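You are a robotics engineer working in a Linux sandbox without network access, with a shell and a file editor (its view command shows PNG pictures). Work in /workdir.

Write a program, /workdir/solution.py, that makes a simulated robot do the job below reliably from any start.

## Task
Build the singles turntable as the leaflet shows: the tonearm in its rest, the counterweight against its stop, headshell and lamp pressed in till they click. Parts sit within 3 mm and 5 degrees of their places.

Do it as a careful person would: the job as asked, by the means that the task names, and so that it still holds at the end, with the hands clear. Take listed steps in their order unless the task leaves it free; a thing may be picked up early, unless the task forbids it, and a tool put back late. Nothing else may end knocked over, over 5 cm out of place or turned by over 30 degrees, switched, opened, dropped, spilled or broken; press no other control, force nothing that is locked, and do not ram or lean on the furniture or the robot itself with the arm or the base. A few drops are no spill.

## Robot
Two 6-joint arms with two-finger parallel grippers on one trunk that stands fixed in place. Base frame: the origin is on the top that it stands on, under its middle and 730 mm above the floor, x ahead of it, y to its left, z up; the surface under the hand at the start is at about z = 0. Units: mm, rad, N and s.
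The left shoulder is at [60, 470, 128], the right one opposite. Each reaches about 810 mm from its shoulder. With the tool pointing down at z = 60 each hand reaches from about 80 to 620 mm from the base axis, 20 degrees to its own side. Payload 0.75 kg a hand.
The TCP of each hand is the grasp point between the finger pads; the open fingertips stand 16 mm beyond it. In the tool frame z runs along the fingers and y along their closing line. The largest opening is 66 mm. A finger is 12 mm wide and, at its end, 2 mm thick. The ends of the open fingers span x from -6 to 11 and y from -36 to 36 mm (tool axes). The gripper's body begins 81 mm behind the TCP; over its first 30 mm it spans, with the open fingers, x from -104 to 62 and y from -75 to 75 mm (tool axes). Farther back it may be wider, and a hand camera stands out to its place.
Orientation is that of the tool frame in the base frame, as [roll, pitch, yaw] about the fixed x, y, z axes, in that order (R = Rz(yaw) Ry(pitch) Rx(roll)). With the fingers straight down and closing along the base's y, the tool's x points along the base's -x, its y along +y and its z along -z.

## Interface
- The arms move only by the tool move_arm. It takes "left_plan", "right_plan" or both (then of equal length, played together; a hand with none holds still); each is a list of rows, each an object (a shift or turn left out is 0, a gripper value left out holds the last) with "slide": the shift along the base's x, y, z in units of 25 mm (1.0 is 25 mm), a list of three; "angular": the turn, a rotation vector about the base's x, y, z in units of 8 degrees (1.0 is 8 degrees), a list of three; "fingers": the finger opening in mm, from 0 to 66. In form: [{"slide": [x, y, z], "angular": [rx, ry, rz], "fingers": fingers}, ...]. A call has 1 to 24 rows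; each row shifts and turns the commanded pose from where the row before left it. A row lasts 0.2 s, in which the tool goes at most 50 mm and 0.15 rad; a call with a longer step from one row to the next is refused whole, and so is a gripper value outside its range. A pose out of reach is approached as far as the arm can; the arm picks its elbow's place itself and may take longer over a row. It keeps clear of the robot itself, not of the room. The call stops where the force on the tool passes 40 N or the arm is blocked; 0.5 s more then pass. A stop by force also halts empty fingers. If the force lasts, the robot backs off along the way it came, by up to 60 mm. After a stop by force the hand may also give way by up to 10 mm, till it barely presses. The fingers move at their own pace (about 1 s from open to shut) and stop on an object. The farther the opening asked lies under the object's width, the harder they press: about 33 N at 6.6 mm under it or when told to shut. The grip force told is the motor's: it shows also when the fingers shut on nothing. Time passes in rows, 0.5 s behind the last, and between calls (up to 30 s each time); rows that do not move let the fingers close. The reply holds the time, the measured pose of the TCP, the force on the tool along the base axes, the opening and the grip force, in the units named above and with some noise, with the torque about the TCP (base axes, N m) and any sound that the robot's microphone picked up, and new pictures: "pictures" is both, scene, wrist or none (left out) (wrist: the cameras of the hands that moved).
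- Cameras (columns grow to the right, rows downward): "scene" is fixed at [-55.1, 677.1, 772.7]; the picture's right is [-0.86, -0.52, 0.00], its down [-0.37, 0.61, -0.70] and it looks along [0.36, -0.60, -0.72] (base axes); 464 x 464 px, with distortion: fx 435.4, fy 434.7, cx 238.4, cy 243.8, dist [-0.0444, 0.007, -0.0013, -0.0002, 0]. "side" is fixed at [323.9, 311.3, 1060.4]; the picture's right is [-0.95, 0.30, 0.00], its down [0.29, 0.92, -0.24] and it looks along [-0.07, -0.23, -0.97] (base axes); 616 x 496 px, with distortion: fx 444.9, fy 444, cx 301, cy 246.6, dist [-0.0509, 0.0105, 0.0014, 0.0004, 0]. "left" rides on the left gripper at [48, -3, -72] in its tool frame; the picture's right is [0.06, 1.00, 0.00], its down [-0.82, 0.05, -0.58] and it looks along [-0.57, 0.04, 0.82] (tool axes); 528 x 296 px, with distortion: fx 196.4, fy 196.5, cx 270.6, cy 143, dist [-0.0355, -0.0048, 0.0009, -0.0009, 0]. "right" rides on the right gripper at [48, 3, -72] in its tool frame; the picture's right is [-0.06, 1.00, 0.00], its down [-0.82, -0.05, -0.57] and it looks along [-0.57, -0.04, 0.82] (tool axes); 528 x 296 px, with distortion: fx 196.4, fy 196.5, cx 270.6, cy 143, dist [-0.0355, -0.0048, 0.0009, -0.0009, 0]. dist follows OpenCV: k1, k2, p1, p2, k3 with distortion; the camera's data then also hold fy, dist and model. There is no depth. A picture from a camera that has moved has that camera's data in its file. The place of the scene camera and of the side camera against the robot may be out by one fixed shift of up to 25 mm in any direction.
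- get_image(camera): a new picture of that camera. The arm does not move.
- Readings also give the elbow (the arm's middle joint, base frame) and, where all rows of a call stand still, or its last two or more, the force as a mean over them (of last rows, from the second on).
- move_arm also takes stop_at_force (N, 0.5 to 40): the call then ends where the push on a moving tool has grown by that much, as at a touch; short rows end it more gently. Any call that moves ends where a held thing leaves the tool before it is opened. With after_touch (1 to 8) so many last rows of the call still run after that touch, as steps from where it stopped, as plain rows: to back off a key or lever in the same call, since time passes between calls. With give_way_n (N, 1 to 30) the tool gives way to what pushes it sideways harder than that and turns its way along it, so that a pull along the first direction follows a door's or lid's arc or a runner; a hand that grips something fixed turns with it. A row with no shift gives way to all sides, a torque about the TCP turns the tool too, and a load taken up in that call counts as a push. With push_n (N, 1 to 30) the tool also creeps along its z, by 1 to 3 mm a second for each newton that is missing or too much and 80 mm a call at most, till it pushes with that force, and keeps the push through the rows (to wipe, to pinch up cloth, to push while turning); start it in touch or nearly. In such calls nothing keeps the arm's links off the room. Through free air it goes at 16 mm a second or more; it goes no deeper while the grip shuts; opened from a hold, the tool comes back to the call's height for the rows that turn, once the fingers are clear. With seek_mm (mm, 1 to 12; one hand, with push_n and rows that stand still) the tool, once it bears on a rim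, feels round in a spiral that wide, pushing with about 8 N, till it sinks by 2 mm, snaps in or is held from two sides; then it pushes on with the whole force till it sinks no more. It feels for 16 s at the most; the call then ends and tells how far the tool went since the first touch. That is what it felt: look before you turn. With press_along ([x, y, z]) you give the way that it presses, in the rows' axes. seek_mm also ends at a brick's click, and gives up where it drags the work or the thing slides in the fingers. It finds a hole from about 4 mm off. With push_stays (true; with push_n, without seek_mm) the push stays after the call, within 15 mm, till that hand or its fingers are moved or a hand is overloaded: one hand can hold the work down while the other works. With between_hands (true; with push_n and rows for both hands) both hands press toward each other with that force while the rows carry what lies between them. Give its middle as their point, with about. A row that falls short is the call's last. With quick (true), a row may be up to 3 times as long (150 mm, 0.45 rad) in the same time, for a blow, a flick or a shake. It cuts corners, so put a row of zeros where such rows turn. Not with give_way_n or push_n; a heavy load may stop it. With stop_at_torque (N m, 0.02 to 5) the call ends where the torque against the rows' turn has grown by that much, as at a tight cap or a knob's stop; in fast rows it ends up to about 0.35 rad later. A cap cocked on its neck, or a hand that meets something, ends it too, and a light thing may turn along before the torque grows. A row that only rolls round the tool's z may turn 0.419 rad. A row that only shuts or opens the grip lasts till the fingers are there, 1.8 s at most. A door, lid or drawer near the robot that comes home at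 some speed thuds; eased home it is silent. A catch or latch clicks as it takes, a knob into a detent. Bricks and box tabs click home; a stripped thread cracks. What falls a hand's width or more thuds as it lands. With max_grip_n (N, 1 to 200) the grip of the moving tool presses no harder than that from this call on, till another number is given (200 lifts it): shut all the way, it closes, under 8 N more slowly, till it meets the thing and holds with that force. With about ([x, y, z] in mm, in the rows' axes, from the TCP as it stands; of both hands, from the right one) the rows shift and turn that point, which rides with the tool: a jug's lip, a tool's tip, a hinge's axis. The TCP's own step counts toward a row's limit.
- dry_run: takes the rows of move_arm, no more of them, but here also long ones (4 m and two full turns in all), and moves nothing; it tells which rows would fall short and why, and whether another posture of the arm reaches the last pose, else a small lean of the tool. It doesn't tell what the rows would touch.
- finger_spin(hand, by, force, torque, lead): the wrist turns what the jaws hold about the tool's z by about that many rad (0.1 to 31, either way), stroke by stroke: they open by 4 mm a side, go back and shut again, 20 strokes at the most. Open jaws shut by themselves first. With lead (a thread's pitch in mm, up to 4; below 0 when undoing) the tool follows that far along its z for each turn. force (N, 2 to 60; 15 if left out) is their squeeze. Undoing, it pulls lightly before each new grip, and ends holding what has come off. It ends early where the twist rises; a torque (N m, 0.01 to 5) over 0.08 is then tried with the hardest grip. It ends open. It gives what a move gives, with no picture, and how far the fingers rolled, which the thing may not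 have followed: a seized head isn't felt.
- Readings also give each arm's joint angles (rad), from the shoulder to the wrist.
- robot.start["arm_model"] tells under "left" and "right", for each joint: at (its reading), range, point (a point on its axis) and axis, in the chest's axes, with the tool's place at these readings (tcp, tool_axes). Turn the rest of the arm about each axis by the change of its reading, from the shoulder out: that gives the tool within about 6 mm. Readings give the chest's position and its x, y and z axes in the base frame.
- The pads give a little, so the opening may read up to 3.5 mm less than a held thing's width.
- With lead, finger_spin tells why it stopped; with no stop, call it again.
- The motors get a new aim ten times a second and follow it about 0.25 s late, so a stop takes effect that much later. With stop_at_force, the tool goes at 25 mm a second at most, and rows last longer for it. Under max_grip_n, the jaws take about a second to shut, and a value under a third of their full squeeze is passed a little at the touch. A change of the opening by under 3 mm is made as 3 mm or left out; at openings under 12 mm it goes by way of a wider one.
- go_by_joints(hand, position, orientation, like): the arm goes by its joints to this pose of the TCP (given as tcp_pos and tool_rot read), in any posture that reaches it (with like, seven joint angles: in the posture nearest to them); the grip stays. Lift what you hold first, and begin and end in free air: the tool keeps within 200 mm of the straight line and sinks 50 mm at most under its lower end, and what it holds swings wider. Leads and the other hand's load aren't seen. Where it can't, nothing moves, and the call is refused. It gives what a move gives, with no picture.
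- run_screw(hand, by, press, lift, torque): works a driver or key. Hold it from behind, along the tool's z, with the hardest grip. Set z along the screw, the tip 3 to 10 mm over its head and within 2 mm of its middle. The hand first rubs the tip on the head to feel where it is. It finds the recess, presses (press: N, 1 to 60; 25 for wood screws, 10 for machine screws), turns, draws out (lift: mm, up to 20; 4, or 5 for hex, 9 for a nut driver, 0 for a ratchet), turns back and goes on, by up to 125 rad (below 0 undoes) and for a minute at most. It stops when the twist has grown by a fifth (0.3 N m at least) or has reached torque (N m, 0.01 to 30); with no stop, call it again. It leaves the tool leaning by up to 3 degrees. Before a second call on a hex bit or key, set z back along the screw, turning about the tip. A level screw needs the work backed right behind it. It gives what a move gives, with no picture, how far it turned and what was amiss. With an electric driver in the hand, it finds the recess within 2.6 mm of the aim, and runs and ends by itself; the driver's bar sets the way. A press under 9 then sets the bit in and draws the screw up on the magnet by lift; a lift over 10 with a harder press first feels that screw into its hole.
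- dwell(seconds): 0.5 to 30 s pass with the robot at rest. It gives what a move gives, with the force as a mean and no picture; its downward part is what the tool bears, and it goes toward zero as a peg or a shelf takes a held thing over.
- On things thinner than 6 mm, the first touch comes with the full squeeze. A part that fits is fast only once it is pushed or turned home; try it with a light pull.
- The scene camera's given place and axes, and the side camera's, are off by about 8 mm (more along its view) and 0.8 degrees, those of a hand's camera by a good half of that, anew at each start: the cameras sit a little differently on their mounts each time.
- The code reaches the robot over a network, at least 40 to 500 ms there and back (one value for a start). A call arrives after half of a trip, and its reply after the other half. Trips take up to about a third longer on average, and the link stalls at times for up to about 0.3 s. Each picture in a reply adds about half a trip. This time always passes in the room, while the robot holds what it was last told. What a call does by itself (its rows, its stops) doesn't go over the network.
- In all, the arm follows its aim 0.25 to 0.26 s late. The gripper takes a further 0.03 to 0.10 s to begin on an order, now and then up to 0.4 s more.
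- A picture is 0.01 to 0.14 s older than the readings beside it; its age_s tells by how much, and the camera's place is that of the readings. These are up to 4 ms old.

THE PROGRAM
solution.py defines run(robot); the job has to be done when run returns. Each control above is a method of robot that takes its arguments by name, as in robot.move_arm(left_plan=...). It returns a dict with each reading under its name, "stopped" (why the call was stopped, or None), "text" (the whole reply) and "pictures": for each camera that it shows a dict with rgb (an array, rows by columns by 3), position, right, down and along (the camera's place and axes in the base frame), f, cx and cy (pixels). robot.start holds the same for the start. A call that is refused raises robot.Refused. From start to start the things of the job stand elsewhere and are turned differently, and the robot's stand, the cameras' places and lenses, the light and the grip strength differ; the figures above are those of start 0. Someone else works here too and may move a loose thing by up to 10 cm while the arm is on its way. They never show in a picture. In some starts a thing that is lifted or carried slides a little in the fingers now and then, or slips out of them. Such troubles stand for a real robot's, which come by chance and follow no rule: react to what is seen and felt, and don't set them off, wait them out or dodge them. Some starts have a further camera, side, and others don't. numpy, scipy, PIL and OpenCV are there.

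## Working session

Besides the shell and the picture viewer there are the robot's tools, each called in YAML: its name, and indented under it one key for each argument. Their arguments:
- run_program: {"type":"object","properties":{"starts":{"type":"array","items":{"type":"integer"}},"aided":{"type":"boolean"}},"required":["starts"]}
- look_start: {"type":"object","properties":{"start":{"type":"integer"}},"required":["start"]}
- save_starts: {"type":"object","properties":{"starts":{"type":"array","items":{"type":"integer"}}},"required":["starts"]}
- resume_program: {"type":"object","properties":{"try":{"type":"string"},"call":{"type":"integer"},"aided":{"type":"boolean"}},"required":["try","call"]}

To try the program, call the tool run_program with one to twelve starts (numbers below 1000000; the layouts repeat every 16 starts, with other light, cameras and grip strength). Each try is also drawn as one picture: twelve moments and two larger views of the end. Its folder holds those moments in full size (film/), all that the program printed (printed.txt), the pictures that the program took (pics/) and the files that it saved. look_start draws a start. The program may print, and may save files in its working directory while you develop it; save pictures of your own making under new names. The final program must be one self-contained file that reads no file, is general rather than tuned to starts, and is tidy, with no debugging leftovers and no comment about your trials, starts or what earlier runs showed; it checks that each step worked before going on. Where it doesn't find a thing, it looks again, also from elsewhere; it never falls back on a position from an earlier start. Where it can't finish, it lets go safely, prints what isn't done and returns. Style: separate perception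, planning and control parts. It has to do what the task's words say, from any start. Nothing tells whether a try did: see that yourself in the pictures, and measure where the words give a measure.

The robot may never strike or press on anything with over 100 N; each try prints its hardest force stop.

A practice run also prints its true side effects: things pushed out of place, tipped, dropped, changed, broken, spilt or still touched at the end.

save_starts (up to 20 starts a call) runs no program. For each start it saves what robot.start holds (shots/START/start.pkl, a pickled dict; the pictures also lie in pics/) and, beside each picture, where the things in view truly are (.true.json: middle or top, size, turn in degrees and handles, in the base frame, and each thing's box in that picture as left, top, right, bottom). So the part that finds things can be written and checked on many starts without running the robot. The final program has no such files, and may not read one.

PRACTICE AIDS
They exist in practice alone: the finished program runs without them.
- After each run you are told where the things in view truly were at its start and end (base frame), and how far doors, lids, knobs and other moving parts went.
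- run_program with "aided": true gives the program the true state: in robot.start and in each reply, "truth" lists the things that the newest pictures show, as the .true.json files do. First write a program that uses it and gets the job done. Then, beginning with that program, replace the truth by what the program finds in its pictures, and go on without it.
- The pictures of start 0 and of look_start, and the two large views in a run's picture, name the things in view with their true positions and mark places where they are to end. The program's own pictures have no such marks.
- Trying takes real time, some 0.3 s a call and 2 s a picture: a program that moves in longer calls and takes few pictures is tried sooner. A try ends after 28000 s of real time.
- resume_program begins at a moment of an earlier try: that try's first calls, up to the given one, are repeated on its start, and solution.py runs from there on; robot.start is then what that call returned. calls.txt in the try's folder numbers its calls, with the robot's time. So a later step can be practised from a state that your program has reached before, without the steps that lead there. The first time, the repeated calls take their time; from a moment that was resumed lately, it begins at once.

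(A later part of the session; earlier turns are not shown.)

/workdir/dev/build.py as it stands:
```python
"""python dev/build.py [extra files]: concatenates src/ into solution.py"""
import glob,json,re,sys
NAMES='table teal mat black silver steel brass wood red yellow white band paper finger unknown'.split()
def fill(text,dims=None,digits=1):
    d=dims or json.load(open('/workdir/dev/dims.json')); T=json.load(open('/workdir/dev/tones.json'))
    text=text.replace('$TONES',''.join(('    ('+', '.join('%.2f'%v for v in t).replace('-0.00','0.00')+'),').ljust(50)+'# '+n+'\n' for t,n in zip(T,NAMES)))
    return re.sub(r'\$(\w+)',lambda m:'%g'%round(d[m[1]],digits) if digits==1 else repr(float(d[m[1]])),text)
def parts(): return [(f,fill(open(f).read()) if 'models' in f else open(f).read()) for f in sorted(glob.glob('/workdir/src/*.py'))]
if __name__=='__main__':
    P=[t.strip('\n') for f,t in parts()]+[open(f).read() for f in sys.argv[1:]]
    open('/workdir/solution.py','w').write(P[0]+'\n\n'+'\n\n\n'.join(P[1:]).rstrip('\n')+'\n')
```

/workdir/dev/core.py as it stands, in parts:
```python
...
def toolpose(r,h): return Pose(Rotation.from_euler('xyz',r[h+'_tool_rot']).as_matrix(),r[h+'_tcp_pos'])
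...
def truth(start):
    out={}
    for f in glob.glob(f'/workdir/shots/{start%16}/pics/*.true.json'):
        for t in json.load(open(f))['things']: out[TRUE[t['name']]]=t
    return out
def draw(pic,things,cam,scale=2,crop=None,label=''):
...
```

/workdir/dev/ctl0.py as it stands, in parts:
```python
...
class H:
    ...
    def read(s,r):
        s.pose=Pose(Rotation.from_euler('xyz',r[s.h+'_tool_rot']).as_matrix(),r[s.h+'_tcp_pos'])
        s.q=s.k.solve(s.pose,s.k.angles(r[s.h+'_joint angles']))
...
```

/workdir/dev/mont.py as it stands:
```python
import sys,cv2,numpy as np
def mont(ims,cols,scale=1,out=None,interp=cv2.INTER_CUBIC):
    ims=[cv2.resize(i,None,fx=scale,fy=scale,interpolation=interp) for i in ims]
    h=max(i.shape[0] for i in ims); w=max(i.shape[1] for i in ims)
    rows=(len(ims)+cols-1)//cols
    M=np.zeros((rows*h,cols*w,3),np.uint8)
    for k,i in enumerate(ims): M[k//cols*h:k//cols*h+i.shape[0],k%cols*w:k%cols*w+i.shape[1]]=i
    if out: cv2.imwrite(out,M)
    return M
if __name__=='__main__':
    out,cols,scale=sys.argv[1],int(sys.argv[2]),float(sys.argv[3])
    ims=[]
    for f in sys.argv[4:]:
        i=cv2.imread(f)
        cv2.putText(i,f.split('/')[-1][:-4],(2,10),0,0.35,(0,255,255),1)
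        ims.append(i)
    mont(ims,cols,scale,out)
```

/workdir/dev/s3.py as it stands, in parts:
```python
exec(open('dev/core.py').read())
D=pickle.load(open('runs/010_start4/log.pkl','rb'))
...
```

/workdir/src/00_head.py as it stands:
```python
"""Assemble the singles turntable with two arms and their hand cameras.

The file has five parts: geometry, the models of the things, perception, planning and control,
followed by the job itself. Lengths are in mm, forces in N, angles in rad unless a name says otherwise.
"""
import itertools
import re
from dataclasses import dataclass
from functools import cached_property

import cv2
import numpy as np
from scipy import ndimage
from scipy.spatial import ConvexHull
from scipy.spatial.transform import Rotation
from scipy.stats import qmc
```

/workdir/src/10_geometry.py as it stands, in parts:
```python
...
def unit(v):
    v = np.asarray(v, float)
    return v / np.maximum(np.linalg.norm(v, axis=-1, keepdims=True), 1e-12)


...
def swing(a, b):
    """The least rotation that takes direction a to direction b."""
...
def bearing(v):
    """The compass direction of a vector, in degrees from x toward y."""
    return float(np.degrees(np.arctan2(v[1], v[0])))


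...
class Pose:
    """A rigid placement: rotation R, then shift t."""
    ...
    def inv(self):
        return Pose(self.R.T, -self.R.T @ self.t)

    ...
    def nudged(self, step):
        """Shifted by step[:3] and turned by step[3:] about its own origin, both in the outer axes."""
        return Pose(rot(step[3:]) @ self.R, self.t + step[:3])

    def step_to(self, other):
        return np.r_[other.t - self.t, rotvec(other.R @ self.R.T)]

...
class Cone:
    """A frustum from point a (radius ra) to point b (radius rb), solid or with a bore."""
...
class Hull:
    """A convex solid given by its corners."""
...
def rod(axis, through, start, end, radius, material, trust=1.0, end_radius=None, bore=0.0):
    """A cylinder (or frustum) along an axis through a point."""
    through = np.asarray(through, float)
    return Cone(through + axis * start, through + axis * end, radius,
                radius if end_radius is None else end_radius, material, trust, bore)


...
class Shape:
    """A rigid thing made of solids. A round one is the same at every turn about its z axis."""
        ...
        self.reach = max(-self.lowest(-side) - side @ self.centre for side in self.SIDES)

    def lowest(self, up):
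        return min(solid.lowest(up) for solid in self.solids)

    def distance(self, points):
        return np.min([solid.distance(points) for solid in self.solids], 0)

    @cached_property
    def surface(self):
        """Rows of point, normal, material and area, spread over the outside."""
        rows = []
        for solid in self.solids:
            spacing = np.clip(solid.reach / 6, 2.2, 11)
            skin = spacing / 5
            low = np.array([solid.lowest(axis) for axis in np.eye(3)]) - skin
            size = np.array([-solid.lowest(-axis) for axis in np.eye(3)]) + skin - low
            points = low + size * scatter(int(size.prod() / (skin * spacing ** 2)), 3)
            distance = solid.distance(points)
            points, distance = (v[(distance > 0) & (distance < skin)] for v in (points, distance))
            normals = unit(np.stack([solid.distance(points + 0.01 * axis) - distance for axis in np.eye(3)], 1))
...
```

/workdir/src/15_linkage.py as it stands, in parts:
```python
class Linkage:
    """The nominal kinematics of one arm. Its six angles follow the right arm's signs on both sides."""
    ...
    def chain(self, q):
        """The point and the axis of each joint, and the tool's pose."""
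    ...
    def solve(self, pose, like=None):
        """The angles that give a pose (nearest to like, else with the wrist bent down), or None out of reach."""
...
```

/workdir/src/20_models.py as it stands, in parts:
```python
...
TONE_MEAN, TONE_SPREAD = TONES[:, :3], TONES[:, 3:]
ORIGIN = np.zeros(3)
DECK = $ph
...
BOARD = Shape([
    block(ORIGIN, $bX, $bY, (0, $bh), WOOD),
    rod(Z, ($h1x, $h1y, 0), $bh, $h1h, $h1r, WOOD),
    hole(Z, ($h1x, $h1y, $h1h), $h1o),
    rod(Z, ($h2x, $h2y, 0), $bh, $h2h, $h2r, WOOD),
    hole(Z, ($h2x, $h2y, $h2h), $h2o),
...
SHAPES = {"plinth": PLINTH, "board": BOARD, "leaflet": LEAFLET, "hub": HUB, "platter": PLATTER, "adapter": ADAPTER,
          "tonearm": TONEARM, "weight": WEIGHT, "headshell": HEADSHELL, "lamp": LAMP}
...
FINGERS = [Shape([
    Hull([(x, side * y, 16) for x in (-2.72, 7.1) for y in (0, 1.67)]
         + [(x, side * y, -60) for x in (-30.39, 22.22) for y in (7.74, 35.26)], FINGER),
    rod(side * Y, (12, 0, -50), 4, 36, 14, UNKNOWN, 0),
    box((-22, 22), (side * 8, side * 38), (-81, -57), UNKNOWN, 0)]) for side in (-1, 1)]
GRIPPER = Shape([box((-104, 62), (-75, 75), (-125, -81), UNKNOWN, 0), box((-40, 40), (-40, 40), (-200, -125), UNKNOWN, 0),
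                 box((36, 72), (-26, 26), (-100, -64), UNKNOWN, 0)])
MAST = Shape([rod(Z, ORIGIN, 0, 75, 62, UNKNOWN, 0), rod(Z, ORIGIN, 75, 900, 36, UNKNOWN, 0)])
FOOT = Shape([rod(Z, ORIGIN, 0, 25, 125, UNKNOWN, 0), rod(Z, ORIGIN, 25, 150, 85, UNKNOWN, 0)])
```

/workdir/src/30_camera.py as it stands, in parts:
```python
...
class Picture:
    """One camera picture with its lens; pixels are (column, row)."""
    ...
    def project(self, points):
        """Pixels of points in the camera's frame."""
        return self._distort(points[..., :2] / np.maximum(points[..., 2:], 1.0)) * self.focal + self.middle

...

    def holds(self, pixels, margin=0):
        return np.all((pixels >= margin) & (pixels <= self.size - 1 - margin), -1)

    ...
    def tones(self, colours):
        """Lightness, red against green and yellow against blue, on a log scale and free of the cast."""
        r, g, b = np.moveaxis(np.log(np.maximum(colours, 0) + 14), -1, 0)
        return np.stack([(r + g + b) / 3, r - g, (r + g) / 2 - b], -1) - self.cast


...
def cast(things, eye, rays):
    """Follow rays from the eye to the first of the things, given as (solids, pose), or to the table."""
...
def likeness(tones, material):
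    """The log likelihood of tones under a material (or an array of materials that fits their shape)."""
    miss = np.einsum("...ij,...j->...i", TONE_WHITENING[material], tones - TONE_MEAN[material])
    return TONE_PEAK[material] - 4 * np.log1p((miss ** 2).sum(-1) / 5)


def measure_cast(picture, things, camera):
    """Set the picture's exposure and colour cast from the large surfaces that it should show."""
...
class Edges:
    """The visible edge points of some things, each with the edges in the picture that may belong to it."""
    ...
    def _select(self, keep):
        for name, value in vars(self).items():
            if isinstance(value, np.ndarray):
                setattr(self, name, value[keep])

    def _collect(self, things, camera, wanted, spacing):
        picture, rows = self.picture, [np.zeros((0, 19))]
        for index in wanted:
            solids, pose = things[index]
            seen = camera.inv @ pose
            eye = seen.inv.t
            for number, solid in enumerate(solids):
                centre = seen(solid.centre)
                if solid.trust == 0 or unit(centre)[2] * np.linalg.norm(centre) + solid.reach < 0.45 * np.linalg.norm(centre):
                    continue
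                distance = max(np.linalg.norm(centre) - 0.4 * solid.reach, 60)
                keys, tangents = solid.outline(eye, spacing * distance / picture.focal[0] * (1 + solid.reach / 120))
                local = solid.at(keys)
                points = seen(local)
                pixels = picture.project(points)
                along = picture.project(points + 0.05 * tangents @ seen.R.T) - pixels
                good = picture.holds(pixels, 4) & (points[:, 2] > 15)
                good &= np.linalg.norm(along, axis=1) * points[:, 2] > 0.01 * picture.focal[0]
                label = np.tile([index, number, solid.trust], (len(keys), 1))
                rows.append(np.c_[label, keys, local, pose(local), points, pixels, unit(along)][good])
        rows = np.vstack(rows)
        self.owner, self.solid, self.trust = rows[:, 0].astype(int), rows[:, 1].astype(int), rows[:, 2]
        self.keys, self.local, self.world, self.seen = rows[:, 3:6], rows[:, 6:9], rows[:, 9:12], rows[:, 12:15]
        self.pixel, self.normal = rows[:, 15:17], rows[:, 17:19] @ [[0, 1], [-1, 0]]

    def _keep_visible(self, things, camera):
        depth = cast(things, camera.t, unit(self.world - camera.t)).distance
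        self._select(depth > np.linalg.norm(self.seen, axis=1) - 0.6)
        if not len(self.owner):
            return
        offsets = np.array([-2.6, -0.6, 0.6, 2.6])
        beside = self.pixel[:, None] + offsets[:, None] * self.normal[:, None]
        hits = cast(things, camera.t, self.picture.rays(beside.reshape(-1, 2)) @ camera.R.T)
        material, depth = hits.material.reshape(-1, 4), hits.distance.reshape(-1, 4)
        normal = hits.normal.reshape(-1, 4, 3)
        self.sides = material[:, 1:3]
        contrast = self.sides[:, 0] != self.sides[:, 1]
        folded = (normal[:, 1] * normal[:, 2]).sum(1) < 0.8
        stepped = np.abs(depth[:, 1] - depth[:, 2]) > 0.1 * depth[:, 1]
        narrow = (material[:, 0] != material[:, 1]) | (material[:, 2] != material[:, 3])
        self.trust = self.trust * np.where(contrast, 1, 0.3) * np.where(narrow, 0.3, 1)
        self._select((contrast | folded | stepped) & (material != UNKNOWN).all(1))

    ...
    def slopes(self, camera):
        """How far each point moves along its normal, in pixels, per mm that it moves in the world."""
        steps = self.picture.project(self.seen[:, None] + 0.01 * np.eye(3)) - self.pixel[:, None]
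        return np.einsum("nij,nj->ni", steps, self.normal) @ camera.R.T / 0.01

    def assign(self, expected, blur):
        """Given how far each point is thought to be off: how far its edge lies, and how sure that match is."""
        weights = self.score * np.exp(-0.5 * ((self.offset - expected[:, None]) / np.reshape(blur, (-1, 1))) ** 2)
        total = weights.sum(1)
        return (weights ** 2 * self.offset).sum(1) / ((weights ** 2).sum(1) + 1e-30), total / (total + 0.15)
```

```bash
cd /workdir && python - <<'E'
s=open('src/30_camera.py').read()
s=s.replace('''    miss = np.einsum("...ij,...j->...i", TONE_WHITENING[material], tones - TONE_MEAN[material])
    return TONE_PEAK[material] - 4 * np.log1p((miss ** 2).sum(-1) / 5)
''','''    return -4 * np.log1p((((tones - TONE_MEAN[material]) / TONE_SPREAD[material]) ** 2).sum(-1) / 5)
''')
s=s.replace('"""The log likelihood of tones under a material (or an array of materials that fits their shape)."""','"""The log likelihood of tones under a material (or an array of them), 0 at its best."""')
s=s.replace("self._select((contrast | folded | stepped) & (material != UNKNOWN).all(1))","self._select((contrast | folded | stepped) & (material != UNKNOWN).all(1) & (self.sides != FINGER).any(1))")
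s=s.replace("if solid.trust == 0 or unit(centre)[2] * np.linalg.norm(centre) + solid.reach < 0.45 * np.linalg.norm(centre):","if solid.trust == 0 or centre[2] + solid.reach < 0.45 * np.linalg.norm(centre):")
s=s.replace('''    def holds(self, pixels, margin=0):''','''    @cached_property
    def all_rays(self):
        return self.rays(np.mgrid[:self.size[1], :self.size[0]][::-1].reshape(2, -1).T).astype(np.float32)

    def holds(self, pixels, margin=0):''')
open('src/30_camera.py','w').write(s)
E
cat > src/35_world.py <<'E'
HANDS = ("left", "right")


def spread(shift, angle):
    """The covariance of a small change of pose, from its spreads in mm and degrees."""
    return np.diag(np.r_[np.broadcast_to(shift, 3), np.radians(np.broadcast_to(angle, 3))] ** 2)


def turned(covariance, R):
    both = np.kron(np.eye(2), R)
    return both @ covariance @ both.T


@dataclass
class Posture:
    """What an arm's motors read."""
    angles: np.ndarray
    gap: float


@dataclass(eq=False)
class View:
    """A hand camera's picture with the postures that both arms had."""
    hand: str
    picture: Picture
    postures: dict


class World:
    """A joint estimate of where the things are and of how the arms and their cameras differ from the readings.

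    Each entry of mean is a Pose or a vector and has its rows in one covariance. A thing's pose is kept in the
    frame of its parent: the base (None), the plinth or a hand. Each view has an entry for the error of its own.
    """

    WANDER = spread(0.9, 0.25)

    def __init__(self, linkages, mounts):
        self.linkages = linkages
        self.mean, self.sizes, self.parent, self.views = {}, {}, {}, []
        self.covariance = np.zeros((0, 0))
        for hand in HANDS:
            offsets, sags = np.radians([1.2, 1.2, 1.5, 3, 2, 2]), np.full(6, 0.008)
            self._add((hand, "joints"), np.zeros(12), np.diag(np.r_[offsets, sags] ** 2))
            self._add((hand, "tool"), Pose(), spread(2.0, 0.4))
            self._add((hand, "mount"), mounts[hand], spread(4.0, 0.4))

    # ---- bookkeeping

    def copy(self):
        other = copy.copy(self)
        for name in ("mean", "sizes", "parent", "views", "covariance"):
            setattr(other, name, getattr(self, name).copy())
        return other

    def _rows(self, key):
        start = sum(itertools.islice(self.sizes.values(), list(self.sizes).index(key)))
        return slice(start, start + self.sizes[key])

    def _add(self, key, value, covariance):
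        self.mean[key], self.sizes[key] = value, len(covariance)
        self.covariance = block_diag(self.covariance, covariance)

    def _drop(self, key):
        rows = self._rows(key)
        self.covariance = np.delete(np.delete(self.covariance, rows, 0), rows, 1)
        del self.mean[key], self.sizes[key]

    def doubt(self, key, covariance):
        self.covariance[self._rows(key), self._rows(key)] += covariance

    def uncertainty(self, name):
        """The spread of a thing's place in its parent's frame, in mm."""
        return float(np.sqrt(np.trace(self.covariance[self._rows(name), self._rows(name)][:3, :3])))

    def put(self, name, pose, covariance, parent=None):
        self.forget(name)
        self._add(name, pose, covariance)
        self.parent[name] = parent

    def forget(self, name):
        if name in self.parent:
            self._drop(name)
            del self.parent[name]

    def add_view(self, view):
        """Take in a view; its error is the more like that of the hand's last view the nearer the two are."""
        last, share = self._last_view(view.hand, view.postures[view.hand].angles)
        self._add(view, np.zeros(6), (1 - share ** 2) * self.WANDER)
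        if last:
            old, new = self._rows(last), self._rows(view)
            self.mean[view] = share * self.mean[last]
            self.covariance[new] += share * self.covariance[old]
            self.covariance[:, new] += share * self.covariance[:, old]
        self.views.append(view)
        for name in self.parent:
            self.doubt(name, spread(0.04, 0.01))

    def drop_views(self):
        """Let go of all views but each hand's last."""
        last = {view.hand: view for view in self.views}.values()
        for view in self.views:
            if view not in last:
                self._drop(view)
        self.views = list(last)

    # ---- the arms

    def _last_view(self, hand, angles):
        for view in reversed(self.views):
            if view.hand == hand:
                linkage = self.linkages[hand]
                step = linkage.pose(angles).step_to(linkage.pose(view.postures[hand].angles))
                return view, 0.97 * np.exp(-np.linalg.norm(step * [1, 1, 1, 250, 250, 250]) / 200)
        return None, 0.0

    def _joint_errors(self, hand, angles):
        """How the offsets and the sags of the joints enter their true angles."""
        return np.hstack([np.eye(6), np.diag(self.linkages[hand].jacobian(angles)[2] / 300)])

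    def tool(self, hand, angles, view=None):
        """The tool's true pose at these readings."""
        last, share = (view, 1.0) if view else self._last_view(hand, angles)
        true = angles + self._joint_errors(hand, angles) @ self.mean[hand, "joints"]
        pose = self.linkages[hand].pose(true) @ self.mean[hand, "tool"]
        return pose.nudged(share * self.mean[last]) if last else pose

    def angles_for(self, hand, pose, like=None):
        """The readings at which the tool truly has this pose, or None out of reach."""
        linkage = self.linkages[hand]
        true = linkage.solve(pose @ self.mean[hand, "tool"].inv, like)
        if true is None:
            return None
        angles = true - self._joint_errors(hand, true) @ self.mean[hand, "joints"]
        for _ in range(2):
            slopes = linkage.jacobian(true) / [[200], [200], [200], [1], [1], [1]]
            miss = self.tool(hand, angles).step_to(pose) / [200, 200, 200, 1, 1, 1]
            angles = angles + np.linalg.solve(slopes.T @ slopes + 1e-4 * np.eye(6), slopes.T @ miss)
        return angles

    def view_tool(self, view, hand=None):
        hand = hand or view.hand
        return self.tool(hand, view.postures[hand].angles, view if hand == view.hand else None)

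    def camera(self, view):
        return self.view_tool(view) @ self.mean[view.hand, "mount"]

    def arm_solids(self, hand, angles):
        """The links and the foot of an arm, in the base frame."""
        points = self.linkages[hand].chain(angles)[0]
        shoulder, elbow, wrist = points[0], points[2], points[3]
        foot = [rod(Z, shoulder * [1, 1, 0], *size, UNKNOWN, 0) for size in FOOT]
        return foot + [Cone(shoulder, elbow, 60, 60, UNKNOWN, 0), Cone(elbow, wrist, 45, 40, UNKNOWN, 0)]

    # ---- the things

    def _parent_pose(self, name, view):
        parent = self.parent[name]
        return Pose() if parent is None else self.view_tool(view, parent) if parent in HANDS else self.mean[parent]

    def pose(self, name, view=None):
        """A thing's pose in the base frame; a held thing needs the view that tells its hand's posture."""
        return self._parent_pose(name, view) @ self.mean[name]

    def standing(self, without=()):
        """The things that no hand holds, by name, as (shape, pose)."""
        return {name: (SHAPES[name], self.pose(name)) for name, parent in self.parent.items()
                if parent not in HANDS and name not in without}

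    def scene(self, view, without=()):
        """All that a view may show, by name, as (solids, pose); its own fingers are named -1 and 1."""
        things = {name: (SHAPES[name].solids, self.pose(name, view)) for name in self.parent if name not in without}
        things["mast"] = MAST.solids, Pose()
        for hand, posture in view.postures.items():
            tool = self.view_tool(view, hand)
            things[hand] = self.arm_solids(hand, posture.angles), Pose()
            if hand != view.hand:
                things["other hand"] = GRIPPER.solids + SPAN.solids, tool
                continue
            for side, finger in zip((-1, 1), FINGERS):
                things[side] = finger.solids, tool @ Pose(t=side * posture.gap / 2 * Y)
        return things

    # ---- fitting to pictures

    def _linearise(self, view, names, search):
        """The edges of the named things in a view, and how they move in it with each entry of the estimate."""
        scene, camera, tool = self.scene(view), self.camera(view), self.view_tool(view)
        order, things = list(scene), list(scene.values())
        measure_cast(view.picture, things, camera)
        edges = Edges(view.picture, things, camera, [order.index(name) for name in names if name in scene], search)
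        if not len(edges.owner):
            return None
        slopes = edges.slopes(camera)

        def effect(origin, axes=np.eye(3)):
            return np.c_[slopes @ axes, np.cross(edges.world - origin, slopes) @ axes]

        hand, angles = view.hand, view.postures[view.hand].angles
        jacobian = np.zeros((len(slopes), len(self.covariance)))
        jacobian[:, self._rows((hand, "mount"))] = -effect(camera.t, tool.R)
        outside = np.zeros(len(slopes), bool)
        edges.names = np.array(order, object)[edges.owner]
        for name in set(edges.names) - {-1, 1}:
            own, parent = edges.names == name, self.parent[name]
            jacobian[own, self._rows(name)] = effect(scene[name][1].t, self._parent_pose(name, view).R)[own]
            if parent in self.parent:
                jacobian[own, self._rows(parent)] = effect(self.mean[parent].t)[own]
            outside |= own & (parent != hand)
        by_joints = self.linkages[hand].jacobian(angles) @ self._joint_errors(hand, angles)
        jacobian[outside, self._rows(view)] = -effect(tool.t)[outside]
        jacobian[outside, self._rows((hand, "tool"))] = -effect(tool.t, tool.R)[outside]
        jacobian[outside, self._rows((hand, "joints"))] = -effect(tool.t)[outside] @ by_joints
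        _, solid, count = np.unique(edges.owner * 100 + edges.solid, return_inverse=True, return_counts=True)
        edges.weight = edges.trust / (1 + count[solid] / 40)
        return edges, jacobian

    def fit(self, views, names, rounds=((6, (2.5, 1.5)), (4, (1.2, 0.8, 0.8)))):
        """Bring the estimate into line with the edges of the named things in the views.

        A round is a search width and the falling tolerances, all in pixels, with which edges are matched.
        Returns for each thing the share of its edges that the pictures bear out, and how many were in view.
        """
        prior = np.linalg.inv(self.covariance)
        total = np.zeros(len(prior))
        for search, blurs in rounds:
            seen = [pair for pair in (self._linearise(view, names, search) for view in views) if pair]
            step = np.zeros(len(prior))
            for blur in blurs:
                information, pull = prior.copy(), -prior @ total
                for edges, jacobian in seen:
                    offset, sure = edges.assign(jacobian @ step, blur)
                    weighted = jacobian * (0.6 * sure * edges.weight / blur ** 2)[:, None]
                    information += weighted.T @ jacobian
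                    pull += weighted.T @ offset
                step = np.linalg.solve(information, pull)
            total += step
            for key, value in self.mean.items():
                change = step[self._rows(key)]
                self.mean[key] = value.nudged(change) if isinstance(value, Pose) else value + change
        self.covariance = np.linalg.inv(information)
        self.covariance = (self.covariance + self.covariance.T) / 2
        found, count = dict.fromkeys(names, 0.0), dict.fromkeys(names, 0.0)
        for edges, jacobian in seen:
            sure = edges.assign(jacobian @ step, 0.9)[1]
            for name in names:
                own = edges.names == name
                found[name] += edges.trust[own] @ sure[own]
                count[name] += edges.trust[own].sum()
        return {name: Support(found[name] / max(count[name], 1e-6), count[name]) for name in names}


@dataclass
class Support:
    share: float
    count: float
E
cat > src/40_find.py <<'E'
RANDOM = np.random.default_rng(1)
WORK_AREA = np.array([[-40, -640], [760, 640]])
UPRIGHT = ("plinth", "board", "leaflet")


class Evidence:
    """What a view shows beyond the things that are known: for each material, its log odds at each pixel."""

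    def __init__(self, world, view, without=()):
        self.picture, self.camera = view.picture, world.camera(view)
        things = list(world.scene(view, without).values())
        measure_cast(self.picture, things, self.camera)
        shape = self.picture.rgb.shape[:2]
        rays = self.picture.all_rays @ self.camera.R.T
        hits = cast(things, self.camera.t, rays)
        places = self.camera.t + rays * hits.distance[:, None]
        within = np.all((places[:, :2] > WORK_AREA[0]) & (places[:, :2] < WORK_AREA[1]), 1)
        material = np.where(within, hits.material, UNKNOWN).reshape(shape).astype(np.uint8)
        self.rays, self.places = rays.reshape(*shape, 3), places.reshape(*shape, 3)
        self.depth = cv2.erode(hits.distance.reshape(shape).astype(np.float32), np.ones((3, 3)))
        self.tones = self.picture.tones(self.picture.rgb).astype(np.float32)
        near = np.ones((5, 5), np.uint8)
        self.murky = (cv2.dilate(material, near) != cv2.erode(material, near)) | (material >= PAPER)
        self.expected = self._expected(material)
        self._odds = {}

    def _expected(self, material):
        """The log likelihood of each pixel if it shows what is known; large surfaces are held to their own shade."""
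        broad = likeness(self.tones, material)
        expected = broad - np.log(TONE_SPREAD[material]).sum(-1)
        for surface in (TABLE, WOOD, TEAL, MAT):
            own = material == surface
            weights = own * np.exp(broad / 2) + 1e-6
            for _ in range(2):
                sums = cv2.boxFilter(np.dstack([self.tones * weights[..., None], weights]), -1, (35, 35))
                miss = (self.tones - sums[..., :3] / sums[..., 3:]) / (TONE_SPREAD[surface] * 0.6)
                miss[..., 0] *= np.where(miss[..., 0] < 0, 0.5, 1.2)
                local = -4 * np.log1p((miss ** 2).sum(-1) / 5)
                weights = own * np.exp(broad / 2 + local / 2) + 1e-6
            expected[own] = local[own] - np.log(TONE_SPREAD[surface] * 0.7).sum()
        return expected

    def odds(self, material):
        if material not in self._odds:
            own = likeness(self.tones, material) - np.log(TONE_SPREAD[material]).sum()
            odds = np.clip(own - np.maximum(self.expected, -1.0), -3, 3).astype(np.float32)
            self._odds[material] = np.where(self.murky, np.minimum(odds, 0), odds)
        return self._odds[material]

    def rate(self, shape, Rs, ts, blur):
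        """About the summed log odds of the pixels that the shape would cover, for many poses at once."""
        score = np.zeros(len(ts))
        centres = self.camera.inv(ts + Rs @ shape.centre)
        margin = -shape.reach * self.picture.focal[0] / np.maximum(centres[:, 2:], 30)
        shown = np.flatnonzero((centres[:, 2] > 30) & self.picture.holds(self.picture.project(centres), margin))
        if not len(shown):
            return score
        spots, seen = shape.spots
        Rs, ts = (self.camera.R.T @ Rs[shown]).astype(np.float32), self.camera.inv(ts[shown]).astype(np.float32)
        points = spots[:, :3].astype(np.float32) @ Rs.transpose(0, 2, 1) + ts[:, None]
        eyes = -np.einsum("nij,ni->nj", Rs, ts)
        distance = np.linalg.norm(points, axis=-1)
        facing = (eyes @ spots[:, 3:6].T - (spots[:, :3] * spots[:, 3:6]).sum(1)).clip(0)
        area = spots[0, 7] * facing * self.picture.focal[0] ** 2 / np.maximum(points[..., 2], 30) ** 3
        area *= seen[((eyes - shape.centre) @ shape.SIDES.T).argmax(1)] & (points[..., 2] > 30)
        pixels = self.picture.project(points).astype(np.float32)
        area *= cv2.remap(self.depth, pixels, None, cv2.INTER_NEAREST) > distance - 8
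        for material in np.unique(spots[:, 6]).astype(int):
            own = spots[:, 6] == material
            odds = cv2.GaussianBlur(self.odds(material), (0, 0), blur)
            values = cv2.remap(odds, np.ascontiguousarray(pixels[:, own]), None, cv2.INTER_LINEAR)
            score[shown] += (values * area[:, own]).sum(1)
        return score

    def judge(self, shape, pose):
        """The summed log odds of the pixels that the shape covers at this pose, and how many they are."""
        sight = pose(shape.centre) - self.camera.t
        near = self.rays @ sight > np.sqrt(max(sight @ sight - shape.reach ** 2, 0))
        hits = cast([(shape.solids, pose)], self.camera.t, self.rays[near].astype(float))
        shown = (hits.owner == 0) & (hits.distance < self.depth[near] + 4) & (hits.material != UNKNOWN)
        score = sum(self.odds(m)[near][shown & (hits.material == m)].sum() for m in np.unique(hits.material[shown]))
        return np.array([score, shown.sum()], float)

    def propose(self, shape, Rs):
        """For each rotation a place that lays a spot of the shape on a likely pixel, about as if it rested there."""
        spots = shape.spots[0]
        picked = spots[RANDOM.integers(len(spots), size=len(Rs))]
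        ts = np.full((len(Rs), 3), np.nan)
        lowest = (Rs[:, 2] @ spots[:, :3].T).min(1)
        for material in np.unique(picked[:, 6]).astype(int):
            own = np.flatnonzero(picked[:, 6] == material)
            chance = cv2.GaussianBlur(self.odds(material), (0, 0), 1.2).clip(0).ravel().astype(float) ** 2
            if chance.sum() > 1:
                pixels = RANDOM.choice(len(chance), len(own), p=chance / chance.sum())
                rays, behind = self.rays.reshape(-1, 3)[pixels], self.places.reshape(-1, 3)[pixels]
                offsets = np.einsum("nij,nj->ni", Rs[own], picked[own, :3])
                floor = np.where(RANDOM.random(len(own)) < 0.6, behind[:, 2], RANDOM.choice([0, 16, DECK], len(own)))
                way = (floor + offsets[:, 2] - lowest[own] - self.camera.t[2]) / np.minimum(rays[:, 2], -0.1)
                ts[own] = self.camera.t + rays * way[:, None] - offsets
        return ts


def random_rotations(count, upright):
    """Any heading; unless upright, half of them lie on one of the thing's six sides and half are anyhow."""
    yaws = Rotation.from_rotvec(RANDOM.uniform(0, 2 * np.pi, (count, 1)) * Z).as_matrix()
    if upright:
        return yaws
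    sides = np.array([swing(side, Z) for side in (Z, Z, -Z, X, -X, Y, -Y)])
    anyhow = Rotation.from_quat(RANDOM.normal(size=(count, 4))).as_matrix()
    return np.where(RANDOM.random((count, 1, 1)) < 0.5, yaws @ sides[RANDOM.integers(7, size=count)], anyhow)


def distinct(shape, Rs, ts, scores, count, apart):
    """The indices of the best poses that differ from each other by so many mm at the thing's ends."""
    probes = shape.centre + shape.reach * (np.array([Z, -Z]) if shape.is_round else np.array([X, -X, Y]))
    marks = (probes @ Rs.transpose(0, 2, 1) + ts[:, None]).reshape(len(ts), -1) / np.sqrt(len(probes))
    left, chosen = np.argsort(-scores), []
    while len(left) and len(chosen) < count:
        chosen.append(left[0])
        left = left[np.linalg.norm(marks[left] - marks[left[0]], axis=1) > apart]
    return np.array(chosen)


def climb(shape, evidence, Rs, ts, upright=False, count=4):
    """From many guesses, the few poses at which the shape explains the evidence best, the best first."""
    def rate(Rs, ts, blur):
        return sum(each.rate(shape, Rs, ts, blur) for each in evidence)

    freedom = np.array([1, 1, 0, 0, 0, 1] if upright else [1] * 6)
    size = np.sqrt(shape.reach / 30)
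    scores = rate(Rs, ts, 2.0)
    for keep, children, stride, blur in ((80, 16, 5, 2), (50, 24, 3.5, 1.5), (30, 30, 2.5, 1), (20, 40, 1.6, 1),
                                         (12, 50, 1.1, 0.7), (10, 50, 0.7, 0.7)):
        best = distinct(shape, Rs, ts, scores, keep, 6 * size)
        Rs, ts = np.repeat(Rs[best], children, 0), np.repeat(ts[best], children, 0)
        steps = RANDOM.normal(size=(len(ts), 6)) * freedom * stride * size * RANDOM.uniform(0.3, 1.2, (len(ts), 1))
        steps[::children] = 0
        centres = ts + Rs @ shape.centre + steps[:, :3]
        Rs = Rotation.from_rotvec(1.6 * steps[:, 3:] / shape.reach).as_matrix() @ Rs
        ts = centres - Rs @ shape.centre
        scores = rate(Rs, ts, blur)
        best = np.arange(0, len(ts), children) + scores.reshape(-1, children).argmax(1)
        Rs, ts, scores = Rs[best], ts[best], scores[best]
    return [(Pose(Rs[i], ts[i]), scores[i]) for i in distinct(shape, Rs, ts, scores, count, 10 * size)]


def guesses(shape, evidence, upright=False, near=None, within=np.inf, count=4):
    """Likely poses of a thing that rests somewhere in view, with their scores."""
    Rs = random_rotations(len(evidence) * (12000 // len(evidence)), upright)
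    ts = np.vstack([each.propose(shape, share) for each, share in zip(evidence, np.split(Rs, len(evidence)))])
    if upright:
        ts[:, 2] *= 0
    centres = (ts + Rs @ shape.centre)[:, :2]
    good = np.all((centres > WORK_AREA[0]) & (centres < WORK_AREA[1]), 1)
    if near is not None:
        good &= np.linalg.norm(centres - near[:2], axis=1) < within
    good = np.flatnonzero(good)
    good = RANDOM.permutation(good)[:4000]
    return climb(shape, evidence, Rs[good], ts[good], upright, count) if len(good) else []
E
python - <<'E'
s=open('/workdir/src/20_models.py').read()
s=s.replace('FOOT = Shape([rod(Z, ORIGIN, 0, 25, 125, UNKNOWN, 0), rod(Z, ORIGIN, 25, 150, 85, UNKNOWN, 0)])','FOOT = ((0, 25, 125), (25, 150, 85))\nSPAN = Shape([Hull([(x, y, 18) for x in (-5, 9) for y in (-37, 37)]\n                   + [(x, y, -81) for x in (-34, 28) for y in (-72, 72)], UNKNOWN, 0)])')
open('/workdir/src/20_models.py','w').write(s)
h=open('/workdir/src/00_head.py').read()
h=h.replace("import itertools","import copy\nimport itertools").replace("from scipy import ndimage\n","from scipy.linalg import block_diag\n")
open('/workdir/src/00_head.py','w').write(h)
E
cat >> dev/core.py <<'E'
def load_views(run,start):
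    st=pickle.load(open(f'shots/{start%16}/start.pkl','rb')); L=pickle.load(open(f'runs/{run}/log.pkl','rb'))
    K={h:Linkage(st['arm_model'][h],Pose(np.array(st['chest axes']).T,st['chest position'])) for h in HANDS}
    V=[]; M={h:[] for h in HANDS}
    for tag,r in L:
        for h in HANDS:
            if h in r['pictures']:
                pic=Picture(r['pictures'][h]); M[h].append(toolpose(r,h).inv@pic.told)
                v=View(h,pic,{g:Posture(K[g].solve(toolpose(r,g),K[g].angles(r[g+'_joint angles'])),r[g+'_finger_gap']) for g in HANDS}); v.tag=tag; V.append(v)
    return World(K,{h:(M[h][0] if M[h] else Pose()) for h in HANDS}),V
def show(W,views,out='pics/m.png',cols=3,scale=1,name=None,size=(130,110)):
    ims=[]
    for v in views:
        C=W.camera(v); crop=None if name is None else (*v.picture.project(C.inv(W.pose(name,v)(SHAPES[name].centre))),*size)
        ims.append(draw(v.picture,list(W.scene(v).values()),C,scale,crop,getattr(v,'tag','')[:22]))
    return mont(ims,cols,1,out) if out else ims
E
cat > dev/t5.py <<'E'
exec(open('dev/core.py').read())
s=int(sys.argv[1]); W,V=load_views(f'008_start{s}',s); S=[v for v in V if v.tag=='survey']; T=truth(s)
t0=time.time()
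def tick(x): print('%.1fs'%(time.time()-t0),x)
for v in S: W.add_view(v)
tick(W.fit(S,[-1,1],((16,(8,5,3)),(5,(2,1.2,.8)))))
E=[Evidence(W,v) for v in S]; tick('evidence')
KIT=Shape(BOARD.solids)
for n in('plinth','board','leaflet'):
    g=guesses(SHAPES[n],E,True); tick(n); print(T[n]['centre'],T[n]['yaw']+90,[(p.t.round(),round(bearing(p.R[:,0])),round(sc)) for p,sc in g])
    W.put(n,g[0][0],spread((15,15,.01),(.01,.01,4)))
show(W,S)
E
python dev/t5.py 15
```

```text
0.7s {-1: Support(share=np.float64(0.7218836723503345), count=np.float64(573.9)), 1: Support(share=np.float64(0.673060122047951), count=np.float64(596.0999999999999))}
3.1s evidence
7.4s plinthTraceback (most recent call last):
  File "/workdir/dev/t5.py", line 10, in <module>
    g=guesses(SHAPES[n],E,True); tick(n); print(T[n]['centre'],T[n]['yaw']+90,[(p.t.round(),round(bearing(p.R[:,0])),round(sc)) for p,sc in g])
                                                ~^^^
KeyError: 'plinth'
```

```bash
cd /workdir && ls shots/15 shots/15/pics; grep -n "def truth" -A6 dev/core.py; cat tab.py; python -c "
import json,glob
for f in glob.glob('shots/15/pics/*.true.json'): print(f,[t['name'] for t in json.load(open(f))['things']])"
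```

```text
shots/15:
pics
start.pkl

shots/15/pics:
000_left.json
000_left.png
000_left.true.json
000_right.json
000_right.png
000_right.true.json
000_scene.json
000_scene.png
000_scene.true.json
000_side.json
000_side.png
000_side.true.json
9:def truth(start):
10-    out={}
11-    for f in glob.glob(f'/workdir/shots/{start%16}/pics/*.true.json'):
12-        for t in json.load(open(f))['things']: out[TRUE[t['name']]]=t
13-    return out
14-def draw(pic,things,cam,scale=2,crop=None,label=''):
15-    e=Edges(pic,things,cam,range(len(things)),3,2.5)
import json,pickle,os,sys
for s in range(16):
    t=json.load(open(f'shots/{s}/pics/000_scene.true.json'))['things']
    d=pickle.load(open(f'shots/{s}/start.pkl','rb'))
    print(s,list(d['pictures']), d['left_tcp_pos'],d['right_tcp_pos'], d['pictures']['scene']['position'], d['pictures'].get('side',{}).get('position'))
    for x in t: print('    ',x['name'],x['centre'],x['size'],x['yaw'],x['tilt'])
shots/15/pics/000_side.true.json ['spoked platter', 'spindle hub', 'tonearm', 'centre adapter', 'counterweight', 'headshell', 'stylus lamp', 'parts board']
shots/15/pics/000_scene.true.json ['spoked platter', 'spindle hub', 'tonearm', 'centre adapter', 'counterweight', 'headshell', 'stylus lamp', 'parts board']
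shots/15/pics/000_right.true.json ['spoked platter', 'spindle hub', 'tonearm', 'centre adapter', 'counterweight', 'headshell', 'stylus lamp', 'parts board']
shots/15/pics/000_left.true.json ['spoked platter', 'spindle hub', 'tonearm', 'centre adapter', 'counterweight', 'headshell', 'stylus lamp', 'parts board']
```

```bash
cd /workdir && sed -i "s/print(T\[n\]\['centre'\],T\[n\]\['yaw'\]+90,/print(n in T and (T[n]['centre'],T[n]['yaw']+90),/" dev/t5.py && python dev/t5.py 15
```

```text
0.2s {-1: Support(share=np.float64(0.7218836723503345), count=np.float64(573.9)), 1: Support(share=np.float64(0.673060122047951), count=np.float64(596.0999999999999))}
2.2s evidence
6.1s plinth
False [(array([290.,  17.,   0.]), -1, -376), (array([275.,  12.,   0.]), 6, -879), (array([274.,  11.,   0.]), -179, -3107), (array([265.,  33.,   0.]), 167, -12406)]
9.0s board
([330.0, -347.0, 31.0], 13.0) [(array([ 323., -327.,    0.]), -168, 39105), (array([ 327., -338.,    0.]), 10, 34474), (array([ 340., -328.,    0.]), 1, 31333), (array([ 331., -335.,    0.]), 97, 29939)]
12.0s leaflet
False [(array([570., 326.,   0.]), 135, 22483), (array([507., 167.,   0.]), -157, 20657), (array([634., 232.,   0.]), 97, 13760), (array([612., 175.,   0.]), -131, 9623)]
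```

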